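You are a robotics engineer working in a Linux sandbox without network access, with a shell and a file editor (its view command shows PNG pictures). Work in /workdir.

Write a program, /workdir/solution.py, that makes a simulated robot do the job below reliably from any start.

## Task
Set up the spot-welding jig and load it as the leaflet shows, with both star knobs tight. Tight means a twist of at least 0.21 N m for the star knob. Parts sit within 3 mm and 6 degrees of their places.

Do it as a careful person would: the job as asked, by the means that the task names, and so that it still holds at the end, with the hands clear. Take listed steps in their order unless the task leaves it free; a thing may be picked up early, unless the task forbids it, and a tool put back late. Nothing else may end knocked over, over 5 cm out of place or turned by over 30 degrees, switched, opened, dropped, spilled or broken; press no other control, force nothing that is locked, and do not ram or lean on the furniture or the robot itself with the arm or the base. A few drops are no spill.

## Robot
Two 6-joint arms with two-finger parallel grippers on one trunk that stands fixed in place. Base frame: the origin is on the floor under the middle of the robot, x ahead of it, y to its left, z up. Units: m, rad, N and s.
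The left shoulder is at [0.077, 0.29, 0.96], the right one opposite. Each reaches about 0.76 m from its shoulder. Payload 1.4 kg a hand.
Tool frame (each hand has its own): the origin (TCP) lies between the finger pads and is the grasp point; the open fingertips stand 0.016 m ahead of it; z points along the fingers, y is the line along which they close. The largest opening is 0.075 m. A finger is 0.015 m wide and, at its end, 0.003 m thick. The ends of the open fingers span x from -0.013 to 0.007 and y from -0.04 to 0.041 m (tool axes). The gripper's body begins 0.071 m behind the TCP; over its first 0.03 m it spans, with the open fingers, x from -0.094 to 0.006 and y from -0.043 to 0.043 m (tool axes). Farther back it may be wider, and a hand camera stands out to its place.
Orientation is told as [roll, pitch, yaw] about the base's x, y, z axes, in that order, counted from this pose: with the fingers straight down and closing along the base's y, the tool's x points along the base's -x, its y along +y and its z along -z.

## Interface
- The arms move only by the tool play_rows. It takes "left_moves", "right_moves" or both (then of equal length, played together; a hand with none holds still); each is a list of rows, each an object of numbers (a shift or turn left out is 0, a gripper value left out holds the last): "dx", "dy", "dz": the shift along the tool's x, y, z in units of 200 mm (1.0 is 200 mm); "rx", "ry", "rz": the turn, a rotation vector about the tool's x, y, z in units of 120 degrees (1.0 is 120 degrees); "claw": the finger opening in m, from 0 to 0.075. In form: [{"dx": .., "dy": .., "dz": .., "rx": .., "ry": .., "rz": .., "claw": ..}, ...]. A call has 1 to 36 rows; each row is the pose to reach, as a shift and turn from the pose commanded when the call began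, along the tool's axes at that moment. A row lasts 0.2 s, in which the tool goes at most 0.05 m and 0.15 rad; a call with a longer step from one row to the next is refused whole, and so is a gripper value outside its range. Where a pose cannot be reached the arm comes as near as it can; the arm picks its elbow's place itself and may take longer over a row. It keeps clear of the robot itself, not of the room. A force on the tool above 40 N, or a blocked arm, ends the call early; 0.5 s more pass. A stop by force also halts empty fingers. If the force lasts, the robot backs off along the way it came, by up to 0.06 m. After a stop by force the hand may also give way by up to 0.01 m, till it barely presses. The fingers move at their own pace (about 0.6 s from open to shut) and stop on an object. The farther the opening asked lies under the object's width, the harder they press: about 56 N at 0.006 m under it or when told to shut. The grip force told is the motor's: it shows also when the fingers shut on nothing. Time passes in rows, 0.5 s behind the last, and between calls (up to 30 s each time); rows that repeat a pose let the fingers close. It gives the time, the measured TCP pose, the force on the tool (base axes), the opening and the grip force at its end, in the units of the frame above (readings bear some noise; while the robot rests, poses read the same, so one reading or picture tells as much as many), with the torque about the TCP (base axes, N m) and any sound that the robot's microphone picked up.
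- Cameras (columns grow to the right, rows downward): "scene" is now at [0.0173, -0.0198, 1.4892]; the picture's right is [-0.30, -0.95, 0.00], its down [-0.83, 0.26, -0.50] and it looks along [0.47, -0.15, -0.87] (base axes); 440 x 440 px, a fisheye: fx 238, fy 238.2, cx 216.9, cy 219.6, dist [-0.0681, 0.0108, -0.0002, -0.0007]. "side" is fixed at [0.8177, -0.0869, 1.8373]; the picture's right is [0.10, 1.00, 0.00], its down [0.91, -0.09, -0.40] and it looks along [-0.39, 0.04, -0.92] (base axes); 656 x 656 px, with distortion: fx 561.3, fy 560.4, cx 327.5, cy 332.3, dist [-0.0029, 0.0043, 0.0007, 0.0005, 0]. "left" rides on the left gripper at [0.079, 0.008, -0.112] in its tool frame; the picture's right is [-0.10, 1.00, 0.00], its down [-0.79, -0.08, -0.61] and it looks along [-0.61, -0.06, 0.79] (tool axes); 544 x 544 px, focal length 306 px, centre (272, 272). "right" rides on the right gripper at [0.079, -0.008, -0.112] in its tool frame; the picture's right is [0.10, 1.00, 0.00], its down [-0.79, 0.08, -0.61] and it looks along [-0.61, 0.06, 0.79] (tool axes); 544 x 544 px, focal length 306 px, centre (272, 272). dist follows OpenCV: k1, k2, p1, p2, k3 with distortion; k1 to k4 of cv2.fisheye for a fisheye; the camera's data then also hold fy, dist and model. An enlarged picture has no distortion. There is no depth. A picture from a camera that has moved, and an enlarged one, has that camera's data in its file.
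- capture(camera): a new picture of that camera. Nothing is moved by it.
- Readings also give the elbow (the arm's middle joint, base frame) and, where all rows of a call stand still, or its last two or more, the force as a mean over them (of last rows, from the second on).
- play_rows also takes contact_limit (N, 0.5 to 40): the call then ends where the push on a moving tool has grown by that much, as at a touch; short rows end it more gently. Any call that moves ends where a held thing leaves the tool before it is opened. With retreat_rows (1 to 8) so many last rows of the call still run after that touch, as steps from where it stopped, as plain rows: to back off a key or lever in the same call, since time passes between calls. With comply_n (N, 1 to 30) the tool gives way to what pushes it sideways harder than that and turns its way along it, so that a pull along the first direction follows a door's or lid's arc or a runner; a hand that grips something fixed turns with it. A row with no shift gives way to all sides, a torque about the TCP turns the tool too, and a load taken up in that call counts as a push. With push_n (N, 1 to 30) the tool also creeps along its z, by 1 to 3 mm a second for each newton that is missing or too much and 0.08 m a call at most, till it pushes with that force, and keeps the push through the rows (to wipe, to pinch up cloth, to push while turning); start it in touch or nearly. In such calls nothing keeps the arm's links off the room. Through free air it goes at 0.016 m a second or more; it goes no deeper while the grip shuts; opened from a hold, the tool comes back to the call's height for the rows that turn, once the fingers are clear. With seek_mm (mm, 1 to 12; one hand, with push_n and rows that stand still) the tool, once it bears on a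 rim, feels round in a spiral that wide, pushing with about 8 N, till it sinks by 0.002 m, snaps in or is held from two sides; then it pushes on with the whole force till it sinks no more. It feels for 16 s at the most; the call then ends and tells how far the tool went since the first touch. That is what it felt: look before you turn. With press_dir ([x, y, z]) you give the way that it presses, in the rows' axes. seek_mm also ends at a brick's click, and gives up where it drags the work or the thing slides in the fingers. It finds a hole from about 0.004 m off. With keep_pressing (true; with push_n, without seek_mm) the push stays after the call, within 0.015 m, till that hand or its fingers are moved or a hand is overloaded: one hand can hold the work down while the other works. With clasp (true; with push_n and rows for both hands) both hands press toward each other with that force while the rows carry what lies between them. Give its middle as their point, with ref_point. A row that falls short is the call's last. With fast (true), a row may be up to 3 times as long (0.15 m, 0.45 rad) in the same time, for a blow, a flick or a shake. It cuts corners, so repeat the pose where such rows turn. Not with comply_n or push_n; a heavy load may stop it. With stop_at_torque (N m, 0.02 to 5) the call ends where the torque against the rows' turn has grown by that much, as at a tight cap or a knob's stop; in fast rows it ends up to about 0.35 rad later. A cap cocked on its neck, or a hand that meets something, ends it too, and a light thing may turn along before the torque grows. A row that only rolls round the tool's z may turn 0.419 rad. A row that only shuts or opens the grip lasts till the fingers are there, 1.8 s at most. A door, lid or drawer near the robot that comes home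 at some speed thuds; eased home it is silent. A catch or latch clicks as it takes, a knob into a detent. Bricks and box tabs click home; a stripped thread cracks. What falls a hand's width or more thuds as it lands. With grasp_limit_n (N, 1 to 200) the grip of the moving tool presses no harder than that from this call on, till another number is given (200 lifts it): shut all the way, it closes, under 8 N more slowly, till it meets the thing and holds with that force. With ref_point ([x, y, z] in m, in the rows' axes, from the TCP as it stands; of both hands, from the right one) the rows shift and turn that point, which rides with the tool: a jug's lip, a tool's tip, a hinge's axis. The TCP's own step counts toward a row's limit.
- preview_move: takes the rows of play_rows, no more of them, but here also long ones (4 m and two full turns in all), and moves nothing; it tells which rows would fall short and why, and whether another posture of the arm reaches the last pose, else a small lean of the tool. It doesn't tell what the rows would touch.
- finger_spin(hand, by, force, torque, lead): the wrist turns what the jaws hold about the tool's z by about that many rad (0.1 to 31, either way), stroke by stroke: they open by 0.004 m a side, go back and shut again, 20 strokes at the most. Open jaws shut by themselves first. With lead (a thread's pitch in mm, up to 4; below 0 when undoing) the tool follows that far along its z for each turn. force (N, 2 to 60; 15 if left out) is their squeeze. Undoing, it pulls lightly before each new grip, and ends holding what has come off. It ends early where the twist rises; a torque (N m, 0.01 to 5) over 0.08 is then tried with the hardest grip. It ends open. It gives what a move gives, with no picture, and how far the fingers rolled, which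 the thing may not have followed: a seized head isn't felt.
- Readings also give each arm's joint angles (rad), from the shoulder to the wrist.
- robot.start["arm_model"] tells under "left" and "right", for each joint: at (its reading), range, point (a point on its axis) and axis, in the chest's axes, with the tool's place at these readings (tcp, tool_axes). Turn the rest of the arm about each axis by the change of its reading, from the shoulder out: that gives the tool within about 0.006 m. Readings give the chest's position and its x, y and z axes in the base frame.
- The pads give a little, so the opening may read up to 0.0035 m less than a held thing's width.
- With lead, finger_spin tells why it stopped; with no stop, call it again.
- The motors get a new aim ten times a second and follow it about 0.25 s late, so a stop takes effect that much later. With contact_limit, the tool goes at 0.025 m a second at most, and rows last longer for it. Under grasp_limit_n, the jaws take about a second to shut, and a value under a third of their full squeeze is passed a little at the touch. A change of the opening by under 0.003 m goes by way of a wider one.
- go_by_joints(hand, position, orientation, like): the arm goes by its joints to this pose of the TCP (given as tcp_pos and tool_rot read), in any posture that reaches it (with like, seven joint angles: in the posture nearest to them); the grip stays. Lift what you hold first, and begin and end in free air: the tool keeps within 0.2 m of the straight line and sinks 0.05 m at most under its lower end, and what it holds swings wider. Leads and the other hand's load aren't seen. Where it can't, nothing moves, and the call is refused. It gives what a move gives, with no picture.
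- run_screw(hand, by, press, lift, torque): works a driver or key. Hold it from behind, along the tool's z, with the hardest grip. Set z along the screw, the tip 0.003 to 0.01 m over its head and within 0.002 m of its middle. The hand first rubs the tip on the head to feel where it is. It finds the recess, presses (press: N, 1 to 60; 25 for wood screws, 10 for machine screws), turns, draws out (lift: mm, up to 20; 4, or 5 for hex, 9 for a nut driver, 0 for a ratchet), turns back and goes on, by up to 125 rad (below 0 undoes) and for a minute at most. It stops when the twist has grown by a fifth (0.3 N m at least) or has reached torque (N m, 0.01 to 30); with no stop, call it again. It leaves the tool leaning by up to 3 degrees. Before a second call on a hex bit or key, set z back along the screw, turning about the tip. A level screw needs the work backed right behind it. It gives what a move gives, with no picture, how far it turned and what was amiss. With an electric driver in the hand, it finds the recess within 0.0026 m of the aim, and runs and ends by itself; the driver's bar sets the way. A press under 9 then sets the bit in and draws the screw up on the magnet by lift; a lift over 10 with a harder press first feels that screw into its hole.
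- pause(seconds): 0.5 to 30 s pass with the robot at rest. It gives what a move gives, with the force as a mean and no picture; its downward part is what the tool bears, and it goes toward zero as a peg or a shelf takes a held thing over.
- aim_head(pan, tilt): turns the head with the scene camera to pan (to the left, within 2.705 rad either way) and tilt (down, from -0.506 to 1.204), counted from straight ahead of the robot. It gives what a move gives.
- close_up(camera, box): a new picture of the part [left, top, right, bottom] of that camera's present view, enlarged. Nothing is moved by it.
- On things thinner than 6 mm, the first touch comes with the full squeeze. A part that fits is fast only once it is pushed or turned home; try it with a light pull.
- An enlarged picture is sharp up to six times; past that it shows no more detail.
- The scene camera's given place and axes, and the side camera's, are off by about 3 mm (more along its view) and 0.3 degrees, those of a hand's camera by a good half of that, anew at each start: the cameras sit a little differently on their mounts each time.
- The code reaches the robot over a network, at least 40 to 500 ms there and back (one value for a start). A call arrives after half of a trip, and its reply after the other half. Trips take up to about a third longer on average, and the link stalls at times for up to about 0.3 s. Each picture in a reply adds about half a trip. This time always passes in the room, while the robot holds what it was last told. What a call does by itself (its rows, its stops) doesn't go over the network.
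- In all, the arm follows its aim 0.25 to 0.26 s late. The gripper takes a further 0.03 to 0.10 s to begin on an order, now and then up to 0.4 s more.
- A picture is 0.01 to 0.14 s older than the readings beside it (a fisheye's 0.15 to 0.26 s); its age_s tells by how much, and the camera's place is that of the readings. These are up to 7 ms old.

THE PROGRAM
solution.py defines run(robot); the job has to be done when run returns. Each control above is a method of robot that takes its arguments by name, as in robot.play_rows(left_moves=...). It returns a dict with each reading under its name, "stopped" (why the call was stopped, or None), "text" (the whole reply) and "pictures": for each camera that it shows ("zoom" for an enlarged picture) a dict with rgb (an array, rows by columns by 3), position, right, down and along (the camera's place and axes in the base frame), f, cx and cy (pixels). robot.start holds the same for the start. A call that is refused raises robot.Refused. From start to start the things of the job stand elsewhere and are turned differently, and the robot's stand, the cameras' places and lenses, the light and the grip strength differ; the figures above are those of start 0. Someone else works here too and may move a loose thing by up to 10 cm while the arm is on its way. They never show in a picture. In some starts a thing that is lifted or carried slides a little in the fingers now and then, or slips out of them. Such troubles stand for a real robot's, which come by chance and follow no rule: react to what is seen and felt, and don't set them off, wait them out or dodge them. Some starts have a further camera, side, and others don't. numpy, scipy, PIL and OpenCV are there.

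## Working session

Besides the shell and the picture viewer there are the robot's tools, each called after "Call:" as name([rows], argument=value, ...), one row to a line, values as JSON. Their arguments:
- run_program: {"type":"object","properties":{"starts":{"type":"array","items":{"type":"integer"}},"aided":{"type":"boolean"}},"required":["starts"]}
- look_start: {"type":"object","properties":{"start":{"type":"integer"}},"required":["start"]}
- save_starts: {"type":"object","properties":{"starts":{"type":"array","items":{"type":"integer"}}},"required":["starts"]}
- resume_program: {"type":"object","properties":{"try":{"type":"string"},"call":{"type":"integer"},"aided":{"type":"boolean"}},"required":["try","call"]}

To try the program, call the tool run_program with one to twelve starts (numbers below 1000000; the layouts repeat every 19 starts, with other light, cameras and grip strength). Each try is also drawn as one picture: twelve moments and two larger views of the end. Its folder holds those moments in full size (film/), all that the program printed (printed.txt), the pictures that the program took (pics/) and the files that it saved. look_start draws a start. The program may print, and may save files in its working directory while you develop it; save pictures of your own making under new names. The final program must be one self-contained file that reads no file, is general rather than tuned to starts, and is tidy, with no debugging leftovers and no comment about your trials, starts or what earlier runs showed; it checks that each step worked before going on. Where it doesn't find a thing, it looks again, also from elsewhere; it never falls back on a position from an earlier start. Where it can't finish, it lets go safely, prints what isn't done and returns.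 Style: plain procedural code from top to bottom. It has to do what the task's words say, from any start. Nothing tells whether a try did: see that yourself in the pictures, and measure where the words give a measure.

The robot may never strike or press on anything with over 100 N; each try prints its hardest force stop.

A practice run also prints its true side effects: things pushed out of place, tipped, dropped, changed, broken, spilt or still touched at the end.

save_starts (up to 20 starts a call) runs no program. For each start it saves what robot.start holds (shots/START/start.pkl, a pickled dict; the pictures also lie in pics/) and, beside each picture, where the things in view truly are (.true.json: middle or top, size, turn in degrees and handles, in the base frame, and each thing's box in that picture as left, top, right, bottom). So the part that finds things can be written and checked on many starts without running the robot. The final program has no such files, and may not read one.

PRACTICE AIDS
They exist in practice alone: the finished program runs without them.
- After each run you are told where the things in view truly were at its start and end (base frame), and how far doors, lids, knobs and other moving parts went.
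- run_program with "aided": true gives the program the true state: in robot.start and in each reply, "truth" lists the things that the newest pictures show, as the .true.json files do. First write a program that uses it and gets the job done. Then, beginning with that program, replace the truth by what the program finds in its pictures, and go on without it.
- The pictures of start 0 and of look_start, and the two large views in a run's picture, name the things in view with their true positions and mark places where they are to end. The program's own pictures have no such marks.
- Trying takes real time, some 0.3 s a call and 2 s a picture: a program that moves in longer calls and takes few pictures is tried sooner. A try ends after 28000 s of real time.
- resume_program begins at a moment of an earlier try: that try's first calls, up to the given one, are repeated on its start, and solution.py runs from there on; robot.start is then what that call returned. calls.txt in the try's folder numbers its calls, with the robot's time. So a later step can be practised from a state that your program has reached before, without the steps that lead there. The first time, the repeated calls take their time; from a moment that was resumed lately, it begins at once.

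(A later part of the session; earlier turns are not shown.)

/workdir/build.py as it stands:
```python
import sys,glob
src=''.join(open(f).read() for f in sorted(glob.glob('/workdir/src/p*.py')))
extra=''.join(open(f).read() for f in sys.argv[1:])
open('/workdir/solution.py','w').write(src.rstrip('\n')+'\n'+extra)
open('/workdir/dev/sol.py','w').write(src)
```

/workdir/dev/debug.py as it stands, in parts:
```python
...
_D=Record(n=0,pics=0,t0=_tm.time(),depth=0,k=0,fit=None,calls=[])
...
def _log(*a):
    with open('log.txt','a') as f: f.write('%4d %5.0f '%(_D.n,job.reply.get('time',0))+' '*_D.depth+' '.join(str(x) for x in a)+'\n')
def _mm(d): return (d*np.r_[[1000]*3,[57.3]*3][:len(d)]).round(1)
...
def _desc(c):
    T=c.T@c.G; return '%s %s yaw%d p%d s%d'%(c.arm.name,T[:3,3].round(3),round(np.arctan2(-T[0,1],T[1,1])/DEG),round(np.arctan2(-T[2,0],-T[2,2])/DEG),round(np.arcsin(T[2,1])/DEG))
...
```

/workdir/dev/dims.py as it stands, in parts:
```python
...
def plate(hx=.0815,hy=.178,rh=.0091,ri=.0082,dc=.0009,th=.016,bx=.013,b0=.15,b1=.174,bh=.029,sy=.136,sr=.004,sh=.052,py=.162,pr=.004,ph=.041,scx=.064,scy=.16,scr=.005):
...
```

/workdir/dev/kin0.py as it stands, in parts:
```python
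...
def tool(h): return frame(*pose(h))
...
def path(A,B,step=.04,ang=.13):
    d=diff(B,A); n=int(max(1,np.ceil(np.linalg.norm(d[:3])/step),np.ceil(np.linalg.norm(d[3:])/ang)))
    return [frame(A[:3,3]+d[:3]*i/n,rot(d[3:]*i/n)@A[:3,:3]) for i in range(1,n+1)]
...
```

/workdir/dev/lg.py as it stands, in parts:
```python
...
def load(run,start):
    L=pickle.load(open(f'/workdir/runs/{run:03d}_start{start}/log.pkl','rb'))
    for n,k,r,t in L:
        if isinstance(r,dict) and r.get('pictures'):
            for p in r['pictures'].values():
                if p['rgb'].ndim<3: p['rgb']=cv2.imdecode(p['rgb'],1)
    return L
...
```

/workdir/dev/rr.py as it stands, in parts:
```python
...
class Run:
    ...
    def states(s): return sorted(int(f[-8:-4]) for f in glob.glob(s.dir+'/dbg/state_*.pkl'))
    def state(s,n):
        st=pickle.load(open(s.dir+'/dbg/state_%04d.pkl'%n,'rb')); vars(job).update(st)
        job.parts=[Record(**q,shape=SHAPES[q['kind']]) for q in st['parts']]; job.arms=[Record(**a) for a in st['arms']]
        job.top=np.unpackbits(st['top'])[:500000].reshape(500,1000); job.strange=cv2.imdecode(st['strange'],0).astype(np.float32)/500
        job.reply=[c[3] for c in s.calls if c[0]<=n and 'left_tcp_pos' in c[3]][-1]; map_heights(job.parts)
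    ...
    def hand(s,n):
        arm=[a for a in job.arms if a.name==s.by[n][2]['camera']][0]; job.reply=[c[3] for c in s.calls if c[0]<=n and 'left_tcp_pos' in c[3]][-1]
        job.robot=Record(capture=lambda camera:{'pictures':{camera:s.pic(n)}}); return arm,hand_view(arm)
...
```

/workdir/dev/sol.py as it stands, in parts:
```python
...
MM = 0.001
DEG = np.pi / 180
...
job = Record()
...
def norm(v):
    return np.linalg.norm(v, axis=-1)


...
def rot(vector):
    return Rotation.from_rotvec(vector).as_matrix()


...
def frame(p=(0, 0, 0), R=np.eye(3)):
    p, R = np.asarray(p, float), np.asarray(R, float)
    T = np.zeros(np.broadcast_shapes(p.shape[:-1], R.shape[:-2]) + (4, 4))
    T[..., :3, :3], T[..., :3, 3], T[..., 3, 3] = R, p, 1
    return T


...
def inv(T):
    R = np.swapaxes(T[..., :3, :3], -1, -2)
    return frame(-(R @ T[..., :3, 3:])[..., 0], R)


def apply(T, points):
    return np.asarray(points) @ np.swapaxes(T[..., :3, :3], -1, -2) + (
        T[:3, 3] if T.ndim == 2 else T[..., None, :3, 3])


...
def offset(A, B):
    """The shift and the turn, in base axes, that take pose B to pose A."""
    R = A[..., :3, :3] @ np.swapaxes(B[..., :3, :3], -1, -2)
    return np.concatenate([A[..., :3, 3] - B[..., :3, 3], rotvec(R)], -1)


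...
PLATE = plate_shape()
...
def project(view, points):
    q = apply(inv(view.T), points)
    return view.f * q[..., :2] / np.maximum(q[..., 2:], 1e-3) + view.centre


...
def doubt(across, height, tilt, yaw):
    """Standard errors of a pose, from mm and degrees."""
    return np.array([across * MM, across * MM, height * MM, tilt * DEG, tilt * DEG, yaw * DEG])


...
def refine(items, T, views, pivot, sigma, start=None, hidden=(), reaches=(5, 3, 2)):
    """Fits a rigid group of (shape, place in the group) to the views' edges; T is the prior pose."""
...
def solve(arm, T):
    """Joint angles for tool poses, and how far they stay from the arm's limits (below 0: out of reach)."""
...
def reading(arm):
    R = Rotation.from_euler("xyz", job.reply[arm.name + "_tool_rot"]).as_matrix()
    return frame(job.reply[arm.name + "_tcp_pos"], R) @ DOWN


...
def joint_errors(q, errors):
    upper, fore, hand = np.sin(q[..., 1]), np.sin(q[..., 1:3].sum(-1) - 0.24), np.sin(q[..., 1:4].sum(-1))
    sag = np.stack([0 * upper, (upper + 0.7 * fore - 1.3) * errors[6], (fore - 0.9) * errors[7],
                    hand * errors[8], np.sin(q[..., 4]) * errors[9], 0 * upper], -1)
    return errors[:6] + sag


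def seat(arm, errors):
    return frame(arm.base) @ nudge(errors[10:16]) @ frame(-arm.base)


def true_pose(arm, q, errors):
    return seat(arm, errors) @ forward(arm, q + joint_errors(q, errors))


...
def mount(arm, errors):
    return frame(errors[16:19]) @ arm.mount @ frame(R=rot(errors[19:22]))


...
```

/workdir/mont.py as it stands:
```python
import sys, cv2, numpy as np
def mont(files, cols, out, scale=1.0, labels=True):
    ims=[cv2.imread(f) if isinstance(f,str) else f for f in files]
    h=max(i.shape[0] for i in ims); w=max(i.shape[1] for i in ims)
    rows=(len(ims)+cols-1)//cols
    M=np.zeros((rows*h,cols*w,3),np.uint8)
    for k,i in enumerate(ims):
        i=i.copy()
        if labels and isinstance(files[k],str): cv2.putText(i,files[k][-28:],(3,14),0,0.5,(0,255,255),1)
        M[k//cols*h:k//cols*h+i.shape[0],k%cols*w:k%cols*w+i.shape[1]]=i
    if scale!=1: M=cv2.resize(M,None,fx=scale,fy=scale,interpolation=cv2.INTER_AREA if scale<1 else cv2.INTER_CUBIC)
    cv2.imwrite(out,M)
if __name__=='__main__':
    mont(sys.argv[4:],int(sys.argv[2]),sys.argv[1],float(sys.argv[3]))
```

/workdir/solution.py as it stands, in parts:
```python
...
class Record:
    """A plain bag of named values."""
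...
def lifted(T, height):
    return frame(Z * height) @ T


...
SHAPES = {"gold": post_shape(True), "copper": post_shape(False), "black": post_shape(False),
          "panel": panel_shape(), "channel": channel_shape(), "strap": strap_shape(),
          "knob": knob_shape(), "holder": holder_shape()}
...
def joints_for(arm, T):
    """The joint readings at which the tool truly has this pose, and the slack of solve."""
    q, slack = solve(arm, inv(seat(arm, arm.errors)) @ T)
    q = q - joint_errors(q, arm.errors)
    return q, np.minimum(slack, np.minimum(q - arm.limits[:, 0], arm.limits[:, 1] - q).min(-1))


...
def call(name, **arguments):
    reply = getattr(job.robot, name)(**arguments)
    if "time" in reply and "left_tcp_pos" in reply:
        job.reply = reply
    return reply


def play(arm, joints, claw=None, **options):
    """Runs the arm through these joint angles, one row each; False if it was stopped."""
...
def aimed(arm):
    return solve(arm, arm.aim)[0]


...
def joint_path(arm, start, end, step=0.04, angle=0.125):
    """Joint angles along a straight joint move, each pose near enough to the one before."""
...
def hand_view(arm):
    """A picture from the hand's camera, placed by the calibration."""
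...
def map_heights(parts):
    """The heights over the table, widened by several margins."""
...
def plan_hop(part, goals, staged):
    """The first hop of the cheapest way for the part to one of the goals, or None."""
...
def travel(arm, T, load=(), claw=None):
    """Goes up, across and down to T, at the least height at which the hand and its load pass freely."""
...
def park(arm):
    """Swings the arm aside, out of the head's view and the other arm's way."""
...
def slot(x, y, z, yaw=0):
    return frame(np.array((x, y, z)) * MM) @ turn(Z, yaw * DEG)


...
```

```bash
cd /workdir; OMP_NUM_THREADS=1 python3 - <<'E'
import sys; sys.path.insert(0,'dev')
from rr import *
R=Run(10,2); R.state(218)
arm,v=R.hand(220)
ch=[q for q in job.parts if q.kind=='channel']
pin=apply(job.plate,np.array([[.05,-.05,.042],[.064,-.16,0],[0,-.136,.0516],[0,-.162,.041]]))
h=apply(ch[1].T,np.array([[-.05,0,.001],[.05,0,.001]])); h=h[np.argsort(-h[:,1])]
P=np.vstack([pin,h]); px=np.array([[87,295],[190,336],[17,395],[51,388],[388,166],[375,308]])/1.2
print(project(v,P)*1.2)
from scipy.optimize import least_squares
T0=v.T.copy()
def f(d):
    v.T=frame(d[:3])@frame(T0[:3,3])@frame(R=rot(d[3:]))@frame(R=T0[:3,:3]); return (project(v,P)-px).ravel()
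r=least_squares(f,np.zeros(6)); print(r.fun, r.x*np.r_[[1000]*3,[57.3]*3]); f(r.x)
true=v.T@inv(mount(arm,arm.errors)); print(offset(true,v.tool)*np.r_[[1000]*3,[57.3]*3],(solve(arm,inv(seat(arm,arm.errors))@true)[0]-v.q-joint_errors(v.q,arm.errors))*1000)
print(v.T[:3,3],job.plate[:3,3])
for n in (219,221,226,228,233): r=R.by[n][3]; print(n,r['left_tcp_pos'],r['left_tool_rot'],r['left_force'],r['left_wrist_torque'])
E
D=runs/010_start2; python3 mont.py v/a.png 3 0.35 $D/dbg/0227*look.jpg $D/dbg/0234*look.jpg $D/dbg/0325*look.jpg;  ls $D/film
```

```text
[[-13.74 220.92]
 [145.51 294.22]
 [-42.64 356.7 ]
 [ -1.9  355.36]
 [311.2   82.25]
 [330.32 253.67]]
[-0.63 -0.68  1.25 -1.23  0.78 -0.06 -0.93  1.44  0.33  1.07 -0.45 -0.7 ] [-22.76   6.96 -17.34   1.54   4.5    0.79]
[-26.45   9.18 -22.78   1.54   4.5    0.79] [  1.96 -53.84 186.6  -54.11   8.65  11.14]
[0.56 0.26 0.86] [0.47 0.2  0.76]
219 [0.6113, 0.1237, 0.8165] [0.077, -0.513, -1.272] [-7.7, 2.9, -0.7] [0.01, -0.04, -0.02]
221 [0.0536, 0.5234, 0.9951] [0.022, -0.096, 1.498] [0.2, -1.2, -1.2] [-0.03, 0.0, -0.01]
226 [0.6122, 0.1233, 0.8138] [0.073, -0.515, -1.271] [-8.2, 2.4, -1.2] [-0.01, -0.05, 0.04]
228 [0.0538, 0.5233, 0.9945] [0.023, -0.101, 1.499] [1.0, -2.4, 0.0] [0.04, -0.01, 0.04]
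233 [0.6114, 0.1235, 0.8146] [0.074, -0.513, -1.272] [-8.8, 2.0, -0.4] [-0.01, -0.05, 0.03]
00_0s.png
01_43s.png
02_80s.png
03_105s.png
04_136s.png
05_174s.png
06_234s.png
07_295s.png
08_373s.png
09_468s.png
10_652s.png
11_837s.png
```

View /workdir/v/a.png

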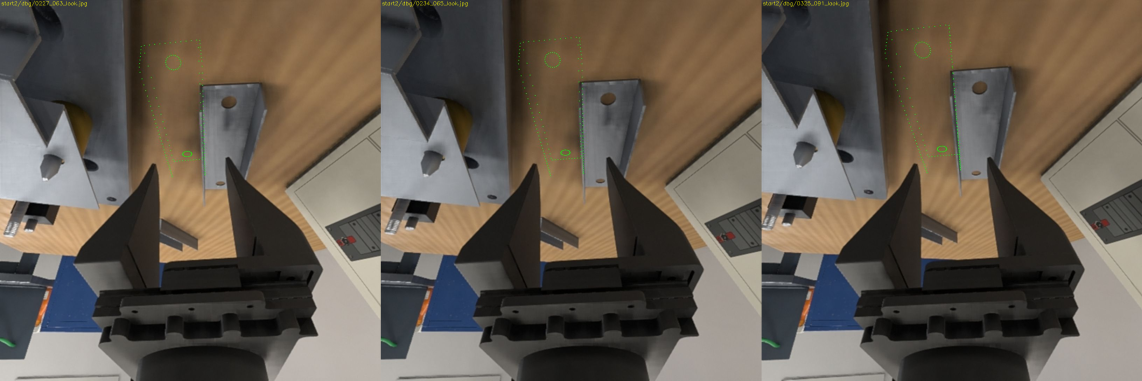

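```bash
cd /workdir; grep -E " look" runs/010_start2/log.txt | head -18 | awk '{$2="";print}' | cut -c1-45 | paste - - -; OMP_NUM_THREADS=1 python3 - <<'E'
import sys; sys.path.insert(0,'dev')
from rr import *
R=Run(10,2); R.state(218)
for n in (220,325):
  arm,v=R.hand(n); P=frame(v.tool[:3,3])
  d=np.r_[np.array([-26.45,9.18,-22.78])*MM,np.array([1.54,4.5,.79])*DEG]
  true=frame(d[:3])@P@frame(R=rot(d[3:]))@inv(P)@v.tool
  items=[(q.shape,q.T) for q in job.parts if q.kind in('channel','panel','gold')]+[(PLATE,job.plate)]
  f=refine(items,np.eye(4),[v],P,doubt(50,50,10,10),v.tool@inv(true),reaches=(8,5,3,2))
  true=inv(f.T)@v.tool; d=offset(true,v.tool); print(f.share,f.count,d*np.r_[[1000]*3,[57.3]*3])
  J=np.array([offset(true_pose(arm,v.q+e*1e-4,arm.errors),v.tool)*1e4 for e in np.eye(6)]).T; W=np.r_[[1000]*3,[200]*3]
  for c in ([1],[2],[3],[1,2],[2,3],[1,3]):
    x=np.linalg.lstsq(J[:,c]*W[:,None],d*W,rcond=None)[0]; print(c,x*1000,(d-J[:,c]@x)*W)
print(R.by[219][3]['chest position'],R.by[219][3]['text'][-300:])
E
```

```text
23  look gold [ 0.8 0.8 -1.4 0. -0.2 -0. ] sh	36  look gold [ 1.2 -0.5 -1. 0.1 -0.2 -0. ] s	43  look gold [ 0.3 2. -0.9 -0. 0.1 0. ] shar
58  look gold [ 1.3 -1. 0.7 0.2 0.3 -0. ] sha	65  look gold [ 1.3 0.4 -2. 0. 0. 0. ] share 	79  look gold [ 0.9 -1. -0.3 -0.1 -0.4 -0. ] 
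86  look gold [ 2.8 -0.4 -0.3 -0. 0.1 0. ] sh	102  look gold [ 0.6 -0.5 0.3 0.5 0.5 -0. ] s	109  look copper [ 0.6 0.2 -1.7 -0. 0.1 0. ] 
124  look copper [ 1.1 0.5 -1.7 -0.9 -0.1 0. 	131  look copper [ 0.7 0.2 -1.9 -0.1 0.1 0. ]	147  look copper [ 1.1 -0.4 0. 0. -0.5 -0. ] 
154  look black [ 0.2 -1.5 -2.4 -0. -0.1 -0. 	167  look black [ 0.6 -0.3 -1.2 -0.2 -0.5 -0.	174  look black [ 5.4 0.8 -0.2 0.1 0. 0. ] sh
189  look black [ 1.2 -0.2 0.5 0.4 -0.1 0. ] 	196  look panel [ 1.2 -2. 1.2 -0.2 -0.2 0.1] 	213  look panel [ 1. 0.5 1.6 -0. -0.3 -0.2] s
0.9366602687140115 521 [-25.26   8.08 -25.03   0.9    4.49   0.3 ]
[1] [58.65] [-16.94   5.97   6.47   0.19   4.43   1.07]
[2] [92.36] [-3.52  2.43  1.8  -1.49 -1.99  1.09]
[3] [107.5] [ -0.64   1.61 -20.9   -2.26  -4.88   1.1 ]
[1, 2] [-14.55 110.74] [-1.26  1.83 -0.67 -1.69 -2.71  1.09]
[2, 3] [84.66 13.03] [-2.35  2.12  0.07 -1.76 -3.01  1.09]
[1, 3] [40.21 68.21] [-3.93  2.53 -0.81 -2.3  -5.07  1.1 ]
0.5219047619047619 525 [-24.49  15.35 -16.4    0.46   3.76   0.65]
[1] [44.39] [-18.09  13.72   7.39  -0.64   4.62   2.3 ]
[2] [76.79] [-6.09 10.56  5.88 -2.27 -1.55  2.32]
[3] [100.9] [ -1.38   9.27 -12.54  -3.48  -6.16   2.33]
[1, 2] [-39.47 126.3 ] [ 0.08  8.92 -0.91 -2.77 -3.46  2.32]
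[2, 3] [51.48 42.93] [-2.32  9.55  0.18 -3.16 -4.92  2.33]
[1, 3] [23.12 78.2 ] [-3.24  9.79 -1.02 -3.5  -6.25  2.33]
[-0.0, -0.0001, 0.9599] ht_joint angles: [-1.485, -0.072, 0.0, 1.855, 1.36, 1.569, 0.0]
right_elbow: [0.062, -0.3016, 1.2213]
left joints allow a turn about the tool's z of: [1.047, -0.175]
chest position: [-0.0, -0.0001, 0.9599]
chest axes: [[1.0, 0.0, 0.0], [0.0, 1.0, 0.0], [0.0, 0.0, 1.0]]
head pan, tilt: [0.002, 1.037]
```

```bash
cd /workdir; D=runs/010_start2; python3 mont.py v/a.png 2 1 $D/film/09_468s.png $D/film/10_652s.png; OMP_NUM_THREADS=1 python3 - <<'E'
import sys; sys.path.insert(0,'dev')
from rr import *
R=Run(10,2); R.state(218)
for n in (85,173,195,212,219): r=R.by[n][3]; print(n,r['left_joint angles'],r['left_force'],r['left_wrist_torque'])
for n in R.states()[:12]:
    R.state(n); print(n,(job.arms[0].errors[:16]*1000).round())
E
```

```text
85 [-0.511, 1.061, 0.0, 0.944, 0.328, 1.241, -0.374] [-0.6, -0.6, 1.4] [-0.02, 0.07, 0.04]
173 [-0.332, 1.166, 0.0, 0.721, 1.096, 1.244, 1.789] [0.8, -0.4, 0.7] [0.06, 0.04, -0.04]
195 [0.986, 1.075, 0.0, 0.826, 1.014, 1.677, 0.773] [-1.2, 1.5, 2.3] [0.04, 0.06, -0.05]
212 [0.264, 0.469, 0.0, 1.744, 0.686, 1.62, 0.279] [0.7, -0.4, -1.7] [-0.05, -0.01, 0.0]
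219 [0.258, 1.204, 0.0, 0.616, 0.965, 1.187, -0.925] [-7.7, 2.9, -0.7] [0.01, -0.04, -0.02]
11 [0. 0. 0. 0. 0. 0. 0. 0. 0. 0. 0. 0. 0. 0. 0. 0.]
41 [  1.  10.   9.  75.  -0. -20.   4.  -1.  15.  -4.  25.   4.  -2.  -9. -17.   0.]
63 [  0.  12.   9.  74.  -0. -20.   4.  -1.  16.  -5.  25.   4.  -1.  -9. -17.   0.]
84 [  0.  12.  11.  74.  -1. -19.   5.  -2.  15.  -5.  26.   4.  -1.  -9. -18.   0.]
107 [  0.  12.  11.  73.  -1. -19.   4.  -1.  14.  -4.  25.   4.  -1.  -8. -18.  -0.]
129 [  0.  12.  12.  72.  -1. -19.   4.  -0.  14.  -4.  25.   4.  -1.  -8. -18.  -0.]
152 [  1.  13.  12.  73.  -1. -20.   4.   0.  14.  -5.  26.   3.  -0.  -8. -18.   0.]
172 [  1.  13.  13.  73.  -1. -20.   5.  -0.  14.  -7.  26.   3.  -1.  -8. -19.   0.]
194 [  0.  13.  13.  73.  -2. -20.   5.  -1.  14.  -8.  26.   4.  -1.  -8. -19.  -0.]
218 [  0.  14.  13.  73.  -2. -20.   5.  -0.  13.  -8.  26.   4.  -1.  -8. -19.  -0.]
225 [  0.  14.  13.  73.  -2. -20.   5.  -0.  13.  -8.  26.   4.  -1.  -8. -19.  -0.]
232 [  0.  14.  13.  73.  -2. -20.   5.  -0.  13.  -8.  26.   4.  -1.  -8. -19.  -0.]
```

View /workdir/v/a.png

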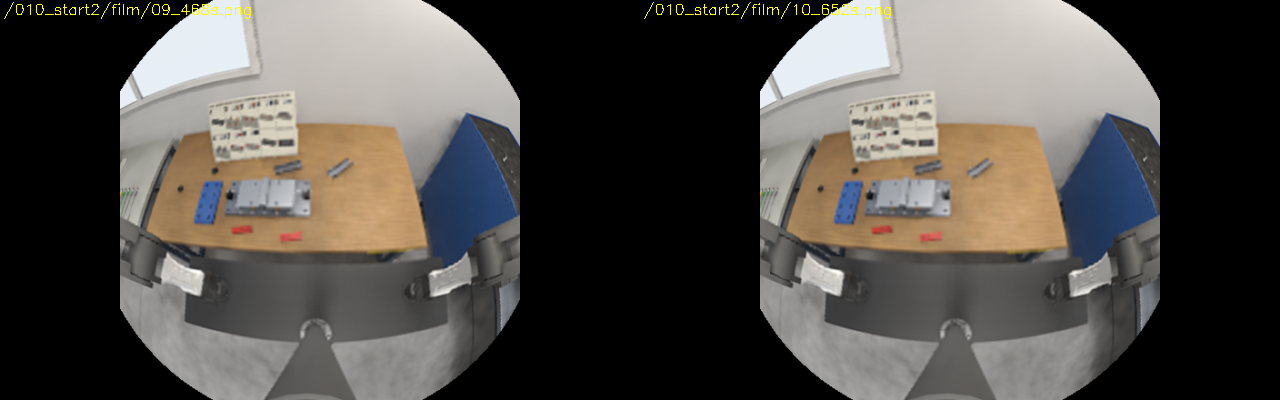

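```bash
cd /workdir; cat > mkres.py <<'E'
# python3 mkres.py RUN START STATE [extra.py]: solution.py that goes on from a saved survey state (dev only)
import sys,base64,pickle,subprocess,json
run,start,n=map(int,sys.argv[1:4]); d=f'/workdir/runs/{run:03d}_start{start}'
st=pickle.load(open(d+'/dbg/state_%04d.pkl'%n,'rb')); calls=pickle.load(open(d+'/calls.pkl','rb'))
st['reply']={k:v for k,v in [c[3] for c in calls if c[0]<=n and 'left_tcp_pos' in c[3]][-1].items() if k!='truth'}
if 'lens' not in st: st['lens']=json.load(open(d+'/pics/000_scene.json'))
open('/workdir/dev/_res.py','w').write('''
def _restore(robot):
    import base64
    st=_pk.loads(base64.b64decode(%r)); vars(job).update(st); job.robot=robot; _D.n=%d
    job.parts=[Record(**q,shape=SHAPES[q['kind']]) for q in st['parts']]; job.arms=[Record(**a) for a in st['arms']]
    job.top=np.unpackbits(st['top'])[:500000].reshape(500,1000); job.strange=cv2.imdecode(st['strange'],0).astype(np.float32)/500
    map_heights(job.parts)
def _run(robot):
    _restore(robot); _main()
def _main(): work()
'''%(base64.b64encode(pickle.dumps(st)),n))
subprocess.run(['python3','/workdir/build.py','/workdir/dev/debug.py','/workdir/dev/_res.py']+sys.argv[4:])
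E
cat > dev/exp3.py <<'E'
def _main():
    arm=job.arms[0]; ch=[q for q in job.parts if q.kind=='channel'][1]
    hop=plan_hop(ch,np.array([job.plate@slot(0,-50,29.2)]),False); map_heights(job.parts)
    T=hop.pick.T@hop.pick.G; _log(_desc(hop.pick))
    def show(tag):
        v=hand_view(arm); P=frame(v.tool[:3,3]); best=None
        items=[(q.shape,q.T) for q in job.parts if q.kind in('channel','panel','gold')]+[(PLATE,job.plate)]
        for a in np.linspace(-.03,.12,11):
            true=true_pose(arm,v.q+np.array([0,0,a,0,0,0]),arm.errors)
            f=refine(items,np.eye(4),[v],P,doubt(50,50,10,10),v.tool@inv(true),reaches=(8,5,3,2))
            if best is None or f.share>best.share: best=f
        _log(tag,'%.2f'%best.share,_mm(offset(inv(best.T)@v.tool,v.tool)),job.reply['left_force'],job.reply['left_joint angles'])
    travel(arm,lifted(T,.11),claw=.048); show('high')
    for h in (.09,.07,.055,.045):
        play(arm,joint_path(arm,aimed(arm),joints_for(arm,lifted(T,h))[0],.01)+[joints_for(arm,lifted(T,h))[0]]); show(h)
    call('capture',camera='scene')
    call('close_up',camera='scene',box=[140,130,240,230])
    park(arm); travel(arm,lifted(T,.045),claw=.048); show('direct')
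    call('close_up',camera='scene',box=[140,130,240,230])
    call('pause',seconds=3); show('later')
    for h in (.07,.11):
        play(arm,joint_path(arm,aimed(arm),joints_for(arm,lifted(T,h))[0],.01)+[joints_for(arm,lifted(T,h))[0]]); show(h)
E
python3 mkres.py 10 2 218 dev/exp3.py
```

```text
(no output)
```

Call:
resume_program(try="runs/010_start2", call=218, aided=true)

```text
start 2: the program ran to its end; ended at 469 s after 22 calls; force stops 3, the hardest at 40 N; side effects: none; picture: runs/011_start2/film.png
truly, at the start (base frame, m): locating post middle [0.269, 0.36, 0.768], turned -90.0 degrees; locating post middle [0.382, 0.636, 0.768], turned -178.0 degrees; locating post middle [0.335, 0.383, 0.768], turned 10.0 degrees; locating post middle [0.645, 0.566, 0.768], turned 38.0 degrees; rest post middle [0.306, 0.202, 0.761], turned 44.0 degrees; rest post middle [0.621, 0.38, 0.761], turned 162.0 degrees; backing post middle [0.295, 0.544, 0.761], turned -14.0 degrees; backing post middle [0.289, 0.487, 0.761], turned 63.0 degrees; ribbed panel middle [0.377, -0.132, 0.75], turned -103.0 degrees; steel channel middle [0.615, 0.123, 0.751], turned -162.0 degrees; clamp strap middle [0.317, 0.288, 0.746], turned -82.0 degrees; steel channel middle [0.613, -0.108, 0.751], turned -139.0 degrees; clamp strap middle [0.294, 0.094, 0.746], turned 98.0 degrees; star knob middle [0.611, 0.489, 0.749], turned -55.0 degrees; star knob middle [0.511, 0.671, 0.749], turned -179.0 degrees; blue post holder middle [0.44, 0.475, 0.749], turned -90.0 degrees
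truly, at the end (base frame, m): locating post middle [0.51, 0.15, 0.772], turned -165.0 degrees; locating post middle [0.41, 0.15, 0.772], turned 122.0 degrees; locating post middle [0.41, 0.25, 0.772], turned -20.0 degrees; locating post middle [0.51, 0.25, 0.772], turned -9.0 degrees; rest post middle [0.46, 0.3, 0.765], turned -1.0 degrees; rest post middle [0.46, 0.1, 0.765], turned 129.0 degrees; backing post middle [0.46, 0.15, 0.765], turned -89.0 degrees; backing post middle [0.46, 0.25, 0.765], turned 169.0 degrees; ribbed panel middle [0.46, 0.2, 0.796], turned -90.0 degrees; steel channel middle [0.615, 0.123, 0.751], turned -162.0 degrees; clamp strap middle [0.317, 0.288, 0.746], turned -82.0 degrees; steel channel middle [0.613, -0.108, 0.751], turned -139.0 degrees; clamp strap middle [0.294, 0.094, 0.746], turned 98.0 degrees; star knob middle [0.611, 0.489, 0.749], turned -55.0 degrees; star knob middle [0.511, 0.671, 0.749], turned -179.0 degrees; leaflet middle [0.779, 0.302, 0.873], turned -87.0 degrees
```

```bash
cd /workdir; cut -c1-200 runs/011_start2/log.txt; ls runs/011_start2/pics | grep png | tr '\n' ' '
```

```text
 218   421 left [0.62 0.13 0.76] yaw-72 p27 s0
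 220   434 high 0.37 [-13.5   0.3 -29.3   3.    6.1  -1.1] [-6.4, 1.3, 0.0] [0.257, 1.187, 0.0, 0.374, 1.192, 1.183, -0.925]
 221   436 STOP play_rows stopped in row 3 (left hand): the force on the tool passed its limit at 40 N (the readings are from after the stop); the commanded pose is now the measured one
 222   436 0.09 0.45 [-25.9   3.  -28.4   3.6   5.9  -1.8] [-6.5, 1.7, -4.1] [0.25, 1.197, 0.0, 0.496, 1.159, 1.161, -0.925]
 223   438 STOP play_rows stopped in row 3 (left hand): the force on the tool passed its limit at 40 N (the readings are from after the stop); the commanded pose is now the measured one
 224   438 0.07 0.57 [-10.6   2.1  -6.7  -1.3   0.3  -0.1] [4.2, -1.3, -1.0] [0.251, 1.21, 0.0, 0.536, 1.152, 1.171, -0.925]
 226   441 0.055 0.96 [-13.    5.4  -4.2  -0.4   0.    0.4] [7.1, -2.0, 0.1] [0.26, 1.203, 0.0, 0.538, 0.997, 1.18, -0.925]
 228   443 0.045 0.95 [-10.6   4.3  -4.5  -0.3   0.2   0.3] [7.9, -1.1, -0.9] [0.26, 1.222, 0.0, 0.588, 0.956, 1.18, -0.925]
 233   459 direct 0.95 [-20.9   6.5 -21.7   0.6   3.6   0.3] [-9.6, 1.7, -1.4] [0.26, 1.171, 0.0, 0.63, 0.93, 1.187, -0.923]
 236   464 later 0.97 [-9.   3.6 -2.6 -0.3  0.   0.3] [-7.5, 2.0, 0.9] [0.26, 1.171, 0.0, 0.618, 0.93, 1.187, -0.923]
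 238   467 0.07 0.97 [-15.    5.5  -5.2  -0.2   0.1   0.2] [-10.3, 3.0, -1.1] [0.26, 1.166, 0.0, 0.529, 1.03, 1.185, -0.923]
 239   469 STOP play_rows stopped in row 5 (left hand): the force on the tool passed its limit at 40 N (the readings are from after the stop); the commanded pose is now the measured one
 240   469 0.11 0.96 [-19.    5.3  -9.3  -0.1   0.9   0.1] [3.2, -0.1, -1.1] [0.258, 1.157, 0.0, 0.518, 1.14, 1.187, -0.922]
 240   469 END real 729
255_zoom.png 257_left.png 259_left.png 261_left.png 264_left.png 266_left.png 267_scene.png 268_zoom.png 271_left.png 272_zoom.png 274_left.png 276_left.png 279_left.png 
```

```bash
cd /workdir; D=runs/011_start2/pics; python3 mont.py v/a.png 3 0.8 $D/272_zoom.png $D/257_left.png $D/274_left.png; OMP_NUM_THREADS=1 python3 - <<'E'
import pickle
c=pickle.load(open('runs/011_start2/calls.pkl','rb'))
for n,name,k,r,p in c:
    if 'left_tcp_pos' in r: print(n,name,r['time'],r['left_tcp_pos'],r['left_tool_rot'],r['left_force'],r['left_elbow'],[l for l in r['text'].split('\n') if 'allow' in l][:1])
    elif p: print(n,name,{a:b for a,b in list(p.values())[0].items() if a in('position','age_s')})
E
```

```text
219 play_rows 433.7 [0.6099, 0.1242, 0.8888] [0.11, -0.532, -1.29] [-6.4, 1.3, 0.0] [0.318, 0.2334, 1.0584] ["left joints allow a turn about the tool's z of: [1.047, 0.0]"]
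220 capture {'position': array([0.5709, 0.2436, 0.9456]), 'age_s': 0.024}
221 play_rows 435.8 [0.5941, 0.1287, 0.8484] [-0.002, -0.497, -1.234] [-6.5, 1.7, -4.1] [0.3181, 0.2347, 1.0545] ["left joints allow a turn about the tool's z of: [1.047, 0.0]"]
222 capture {'position': array([0.5583, 0.2484, 0.9021]), 'age_s': 0.032}
223 play_rows 438.1 [0.5857, 0.1312, 0.83] [-0.038, -0.464, -1.218] [4.2, -1.3, -1.0] [0.3183, 0.2348, 1.0566] ["left joints allow a turn about the tool's z of: [1.047, -0.175]"]
224 capture {'position': array([0.5557, 0.2488, 0.8921]), 'age_s': 0.033}
225 play_rows 440.6 [0.6207, 0.1193, 0.8402] [0.12, -0.543, -1.299] [7.1, -2.0, 0.1] [0.3163, 0.2325, 1.0546] ["left joints allow a turn about the tool's z of: [1.047, -0.175]"]
226 capture {'position': array([0.5814, 0.239 , 0.8949]), 'age_s': 0.029}
227 play_rows 443.0 [0.6167, 0.1202, 0.8167] [0.092, -0.529, -1.284] [7.9, -1.1, -0.9] [0.3173, 0.2296, 1.0513] ["left joints allow a turn about the tool's z of: [1.047, -0.175]"]
228 capture {'position': array([0.5789, 0.2398, 0.8737]), 'age_s': 0.03}
229 capture {'position': array([2.1300e-02, 1.0000e-04, 1.4902e+00]), 'age_s': 0.19}
230 close_up {'position': array([2.1300e-02, 1.0000e-04, 1.4902e+00]), 'age_s': 0.173}
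231 play_rows 451.8 [0.0542, 0.5213, 0.9807] [-0.031, -0.087, 1.51] [-0.2, -2.5, -0.6] [0.0627, 0.2941, 1.2224] ["left joints allow a turn about the tool's z of: [2.094, -2.269]"]
232 play_rows 459.3 [0.6201, 0.1203, 0.8332] [0.129, -0.541, -1.298] [-9.6, 1.7, -1.4] [0.3159, 0.231, 1.0622] ["left joints allow a turn about the tool's z of: [1.047, -0.175]"]
233 capture {'position': array([0.58  , 0.2399, 0.889 ]), 'age_s': 0.034}
234 close_up {'position': array([2.1300e-02, 1.0000e-04, 1.4902e+00]), 'age_s': 0.165}
235 pause 464.1 [0.6225, 0.1195, 0.8368] [0.14, -0.546, -1.306] [-7.5, 2.0, 0.9] [0.3159, 0.231, 1.0622] []
236 capture {'position': array([0.5818, 0.2393, 0.8911]), 'age_s': 0.031}
237 play_rows 466.6 [0.6194, 0.1202, 0.8618] [0.136, -0.545, -1.304] [-10.3, 3.0, -1.1] [0.3126, 0.231, 1.0626] ["left joints allow a turn about the tool's z of: [1.047, 0.0]"]
238 capture {'position': array([0.5797, 0.2396, 0.918 ]), 'age_s': 0.038}
239 play_rows 469.2 [0.5977, 0.1271, 0.8632] [0.047, -0.497, -1.257] [3.2, -0.1, -1.1] [0.3127, 0.2339, 1.0685] ["left joints allow a turn about the tool's z of: [1.047, -0.175]"]
240 capture {'position': array([0.561 , 0.2454, 0.9212]), 'age_s': 0.044}
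```

View /workdir/v/a.png

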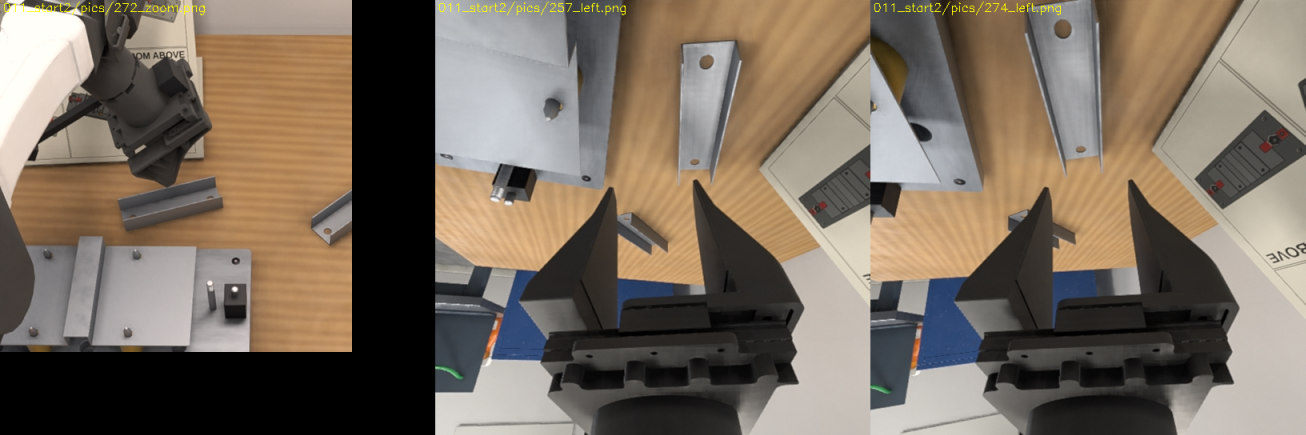

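```bash
cd /workdir; OMP_NUM_THREADS=1 python3 - <<'E'
import pickle,glob,numpy as np,re
rows=[]
for d in sorted(glob.glob('runs/009*')+glob.glob('runs/010*')):
    c=pickle.load(open(d+'/calls.pkl','rb')); log=open(d+'/log.txt').read().split('\n'); seen=set()
    for i,(n,name,k,r,p) in enumerate(c):
        if name!='play_rows': continue
        a='left' if 'left_moves' in k else 'right'; q=r[a+'_joint angles']
        if q[3]<.85:
            nx=[l[11:70].strip() for l in log if l[:4].strip().isdigit() and int(l[:4]) in(n,n+1) and ('look' in l or 'jig' in l or 'settle' in l)]
            key=(round(q[0],1),round(q[3],1))
            if key in seen: continue
            seen.add(key); rows.append((q[3],d[5:],n,q[1],round(np.linalg.norm(r[a+'_force']),1),nx[-1:] ))
for r in sorted(rows): print(*r)
E
```

```text
0.323 009_start3 94 1.047 0.9 []
0.415 010_start13 264 1.248 2.4 []
0.48 010_start13 254 1.121 3.8 []
0.522 010_start0 95 1.264 1.8 []
0.529 010_start0 135 1.244 2.1 ['look copper [ 1.4 -0.6 -0.   0.1  0.3  0. ] share 0.99 n 1']
0.546 010_start9 70 1.304 3.0 []
0.564 010_start9 65 1.278 6.5 ['look gold [ 2.  -0.6 -1.3 -0.   0.1 -0. ] share 0.91 n 116']
0.572 010_start13 426 1.248 9.6 ['look knob [-1.6 -1.9  3.1  0.  -0.1 -0.2] share 0.87 n 141']
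0.595 009_start9 66 1.262 3.4 ['look gold [ 1.6 -1.3 -1.8  0.  -0.2  0. ] share 0.93 n 116']
0.599 010_start0 96 1.279 2.8 ['settle [ -3.4   5.7 -11.3   1.3   1.1   0.1] sag [  2.  -7']
0.604 010_start0 117 1.213 9.8 []
0.611 010_start9 124 1.281 3.0 ['look gold [ 2.1  0.4 -0.9  0.  -0.  -0. ] share 0.98 n 85']
0.614 010_start13 88 1.206 8.5 ['look gold [ 3.9  1.8 -0.5  0.1  0.1  0. ] share 0.95 n 126']
0.614 010_start13 259 1.253 3.1 []
0.616 010_start2 219 1.204 8.3 ['look channel None share 0.37 n 177']
0.625 010_start0 137 1.314 3.7 ['settle [-0.7  0.9 -2.2  0.3 -0.   0.3] sag [  0.   3. -10.']
0.632 010_start13 279 1.154 5.7 []
0.634 009_start9 88 1.196 3.8 ['look gold [ 2.  -2.3 -1.   0.1  0.2 -0. ] share 0.96 n 125']
0.651 010_start2 303 1.203 3.0 ['look channel None share 0.41 n 167']
0.651 010_start9 127 1.354 1.9 ['settle [-1.2  0.7 -2.2  0.3 -0.   0.1] sag [ -0.   6. -15.']
0.658 010_start0 100 1.253 2.0 ['settle [ 0.5  0.5 -0.6 -0.2  0.1  0.1] sag [ -1. -10. -11']
0.674 010_start13 90 1.25 1.1 ['settle [-1.4 -0.5 -2.6 -0.2  0.2 -0.1] sag [-0.  1. -6.  4']
0.675 009_start9 68 1.297 9.0 []
0.677 010_start13 255 1.185 2.6 ['look channel [ 1.1  1.3  0.5  0.2  0.2 -0.3] share 0.97 n']
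0.696 009_start9 90 1.25 1.1 ['settle [ 0.3  0.7  0.4  0.  -0.2  0.2] sag [-0.  3. -6.  5']
0.696 010_start13 298 1.182 1.3 ['look channel [ 1.7 -3.1 -1.3 -0.4 -0.4 -0.1] share 0.96 n']
0.7 010_start1 123 1.196 1.5 ['look gold [ 0.9 -2.3 -0.8 -0.   0.2  0. ] share 0.97 n 125']
0.707 010_start0 118 1.18 0.7 ['settle [-2.3  0.8  0.5  0.2  0.2  0.2] sag [  1.  -4. -12.']
0.707 010_start13 280 1.136 3.2 ['settle [-1.4  0.1 -0.1 -0.1  0.5  0.2] sag [-1. -5. -0. -9']
0.721 010_start2 173 1.166 1.1 ['look black [ 5.4  0.8 -0.2  0.1  0.   0. ] share 0.99 n 10']
0.731 010_start13 428 1.237 1.6 ['settle [-0.1  1.6  4.   0.2 -0.2  0.2] sag [-1.  4. -0. -0']
0.735 010_start13 134 1.138 1.8 ['look copper [ 1.2  0.5 -1.6 -0.   0.1  0. ] share 0.94 n 1']
0.742 010_start0 205 1.155 2.8 []
0.75 010_start0 200 1.1 3.1 ['look black [ 0.5  0.2  0.1  0.1 -0.  -0. ] share 0.98 n 10']
0.75 010_start2 177 1.255 3.1 []
0.763 010_start1 66 1.143 1.8 ['look gold [-0.3  0.  -2.9  0.1  0.1 -0. ] share 0.84 n 116']
0.777 010_start0 66 1.098 1.6 ['look gold [ 1.3 -0.3 -1.1  0.1  0.2  0. ] share 0.96 n 124']
0.777 010_start13 300 1.244 3.8 ['settle [-1.7  0.7  1.1 -0.  -0.3 -0. ] sag [  0.  11. -22.']
0.78 010_start13 207 0.93 1.9 ['jig right [-1.6  0.7  0.8  0.2 -0.   0.3] share 0.93 n 1291']
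0.801 010_start13 272 1.126 1.2 ['look channel [ 1.   0.2  1.4 -0.  -0.  -0.4] share 0.98 n']
0.806 010_start13 136 1.192 1.3 []
0.826 010_start0 370 1.014 5.9 []
0.826 010_start2 195 1.075 3.0 ['look panel [ 1.2 -2.   1.2 -0.2 -0.2  0.1] share 1.00 n 27']
0.829 010_start0 207 1.004 8.3 []
0.829 010_start1 14 0.916 6.5 ['jig left [-2.   1.4  2.2  0.2 -0.2  0. ] share 0.90 n 690']
0.84 010_start4 108 1.169 2.5 []
```

```bash
cd /workdir; cat > dev/exp3.py <<'E'
def _main():
    arm=job.arms[0]; ch=[q for q in job.parts if q.kind=='channel'][1]
    hop=plan_hop(ch,np.array([job.plate@slot(0,-50,29.2)]),False); map_heights(job.parts)
    T=lifted(hop.pick.T@hop.pick.G,.045)
    def show(tag):
        v=hand_view(arm); P=frame(v.tool[:3,3]); best=None
        items=[(q.shape,q.T) for q in job.parts if q.kind in('channel','panel','gold')]+[(PLATE,job.plate)]
        for a,b in [(0,0)]+[(a,b) for a in np.linspace(-.06,.12,7) for b in (0,.01,.02)]:
            true=frame((-b,b*.3,0))@true_pose(arm,v.q+np.array([0,0,a,0,0,0]),arm.errors)
            f=refine(items,np.eye(4),[v],P,doubt(50,50,10,10),v.tool@inv(true),reaches=(8,5,3,2))
            if best is None or f.share>best.share: best=f
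            if f.share>.9: break
        _log(tag,'%.2f'%best.share,_mm(offset(inv(best.T)@v.tool,v.tool)),job.reply['left_force'],job.reply['left_joint angles'],job.reply['left_tcp_pos'],_mm(offset(reading(arm),arm.aim))[:3])
    def go(T): play(arm,joint_path(arm,aimed(arm),joints_for(arm,T)[0],.01)+[joints_for(arm,T)[0]])
    travel(arm,T,claw=.048)
    for i in range(4):
        show('same'); call('pause',seconds=.5)
    for b in (.01,.02,.04,.02,.01,0):
        go(frame((-b,.3*b,0))@T); show(b); show(b)
E
python3 mkres.py 10 2 218 dev/exp3.py
```

```text
(no output)
```

Call:
resume_program(try="runs/010_start2", call=218)

```text
start 2: the program ran to its end; ended at 456 s after 27 calls; force stops 0; side effects: none; picture: runs/012_start2/film.png
truly, at the start (base frame, m): locating post middle [0.269, 0.36, 0.768], turned -90.0 degrees; locating post middle [0.382, 0.636, 0.768], turned -178.0 degrees; locating post middle [0.335, 0.383, 0.768], turned 10.0 degrees; locating post middle [0.645, 0.566, 0.768], turned 38.0 degrees; rest post middle [0.306, 0.202, 0.761], turned 44.0 degrees; rest post middle [0.621, 0.38, 0.761], turned 162.0 degrees; backing post middle [0.295, 0.544, 0.761], turned -14.0 degrees; backing post middle [0.289, 0.487, 0.761], turned 63.0 degrees; ribbed panel middle [0.377, -0.132, 0.75], turned -103.0 degrees; steel channel middle [0.615, 0.123, 0.751], turned -162.0 degrees; clamp strap middle [0.317, 0.288, 0.746], turned -82.0 degrees; steel channel middle [0.613, -0.108, 0.751], turned -139.0 degrees; clamp strap middle [0.294, 0.094, 0.746], turned 98.0 degrees; star knob middle [0.611, 0.489, 0.749], turned -55.0 degrees; star knob middle [0.511, 0.671, 0.749], turned -179.0 degrees; blue post holder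 middle [0.44, 0.475, 0.749], turned -90.0 degrees
truly, at the end (base frame, m): locating post middle [0.51, 0.15, 0.772], turned -165.0 degrees; locating post middle [0.41, 0.15, 0.772], turned 122.0 degrees; locating post middle [0.41, 0.25, 0.772], turned -20.0 degrees; locating post middle [0.51, 0.25, 0.772], turned -9.0 degrees; ribbed panel middle [0.46, 0.2, 0.796], turned -90.0 degrees; steel channel middle [0.615, 0.123, 0.751], turned -162.0 degrees; clamp strap middle [0.317, 0.288, 0.746], turned -82.0 degrees; steel channel middle [0.613, -0.108, 0.751], turned -139.0 degrees; clamp strap middle [0.294, 0.094, 0.746], turned 98.0 degrees; star knob middle [0.611, 0.489, 0.749], turned -55.0 degrees; star knob middle [0.511, 0.671, 0.749], turned -179.0 degrees; leaflet middle [0.779, 0.302, 0.873], turned -87.0 degrees; blue post holder middle [0.44, 0.475, 0.749], turned -90.0 degrees
```

```bash
cd /workdir; cut -c1-200 runs/012_start2/log.txt
```

```text
 220   434 same 0.93 [-18.9   6.3 -17.4   0.6   3.    0.3] [-10.9, 2.4, -0.7] [0.258, 1.197, 0.0, 0.646, 0.949, 1.185, -0.923] [0.6089, 0.1239, 0.8129] [-3.2  3.2  1.3]
 222   437 same 0.95 [-8.6  3.8 -2.4 -0.3 -0.   0.3] [-5.6, 1.2, 0.7] [0.258, 1.197, 0.0, 0.627, 0.951, 1.185, -0.925] [0.6131, 0.1232, 0.8181] [1.  2.5 6.5]
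 224   439 same 0.95 [-8.7  3.7 -2.4 -0.3 -0.   0.3] [-6.9, 2.2, 0.0] [0.258, 1.199, 0.0, 0.625, 0.951, 1.185, -0.925] [0.6132, 0.1232, 0.8181] [1.1 2.5 6.5]
 226   441 same 0.95 [-8.6  3.6 -2.4 -0.3 -0.   0.3] [-5.0, 2.1, 1.0] [0.258, 1.199, 0.0, 0.625, 0.951, 1.185, -0.925] [0.6132, 0.1231, 0.8181] [1.1 2.4 6.5]
 229   444 0.01 0.96 [-3.4  2.   0.4 -0.4 -0.5  0.3] [7.6, -1.8, -0.2] [0.258, 1.152, 0.0, 0.757, 0.887, 1.185, -0.925] [0.6024, 0.126, 0.8064] [ 0.   2.4 -5.2]
 230   444 0.01 0.94 [-5.6  2.4 -2.7 -0.2  0.1  0.3] [7.6, -1.8, -0.2] [0.258, 1.152, 0.0, 0.757, 0.887, 1.185, -0.925] [0.6024, 0.126, 0.8064] [ 0.   2.4 -5.2]
 232   447 0.02 0.93 [-3.5  2.2 -2.4 -0.2  0.1  0.3] [4.3, -1.3, 0.5] [0.258, 1.079, 0.0, 0.904, 0.822, 1.185, -0.923] [0.59, 0.1291, 0.8049] [-2.6  2.5 -6.6]
 233   447 0.02 0.93 [-3.5  2.2 -2.3 -0.2  0.1  0.3] [4.3, -1.3, 0.5] [0.258, 1.079, 0.0, 0.904, 0.822, 1.185, -0.923] [0.59, 0.1291, 0.8049] [-2.6  2.5 -6.6]
 235   449 0.04 0.93 [-2.3  1.1 -2.  -0.2  0.1  0.2] [4.6, -1.4, -0.5] [0.257, 0.977, 0.0, 1.103, 0.73, 1.185, -0.925] [0.5704, 0.1347, 0.8039] [-2.4  2.1 -7.4]
 236   449 0.04 0.93 [-2.3  1.1 -2.  -0.2  0.1  0.2] [4.6, -1.4, -0.5] [0.257, 0.977, 0.0, 1.103, 0.73, 1.185, -0.925] [0.5704, 0.1347, 0.8039] [-2.4  2.1 -7.4]
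 238   451 0.02 0.96 [-2.8  2.1 -1.  -0.3  0.   0.3] [-5.2, 1.7, 0.1] [0.258, 1.049, 0.0, 0.923, 0.806, 1.185, -0.925] [0.5928, 0.1285, 0.8161] [0.2 1.9 4.6]
 239   451 0.02 0.96 [-2.8  2.  -1.  -0.3  0.   0.3] [-5.2, 1.7, 0.1] [0.258, 1.049, 0.0, 0.923, 0.806, 1.185, -0.925] [0.5928, 0.1285, 0.8161] [0.2 1.9 4.6]
 241   452 0.01 0.96 [-4.4  2.6 -1.6 -0.3 -0.   0.3] [-7.6, 1.3, -0.7] [0.258, 1.119, 0.0, 0.791, 0.871, 1.185, -0.925] [0.6029, 0.1255, 0.8157] [0.5 1.9 4.1]
 242   452 0.01 0.96 [-4.4  2.6 -1.6 -0.3 -0.   0.3] [-7.6, 1.3, -0.7] [0.258, 1.119, 0.0, 0.791, 0.871, 1.185, -0.925] [0.6029, 0.1255, 0.8157] [0.5 1.9 4.1]
 244   454 0 0.94 [-15.5   5.6 -11.7   0.2   1.8   0.3] [-11.4, 2.4, -0.6] [0.258, 1.203, 0.0, 0.613, 0.962, 1.185, -0.925] [0.6126, 0.1231, 0.8185] [0.5 2.4 6.9]
 245   454 0 0.97 [-9.7  4.3 -2.2 -0.3 -0.   0.3] [-11.4, 2.4, -0.6] [0.258, 1.203, 0.0, 0.613, 0.962, 1.185, -0.925] [0.6126, 0.1231, 0.8185] [0.5 2.4 6.9]
 245   454 END real 75
```

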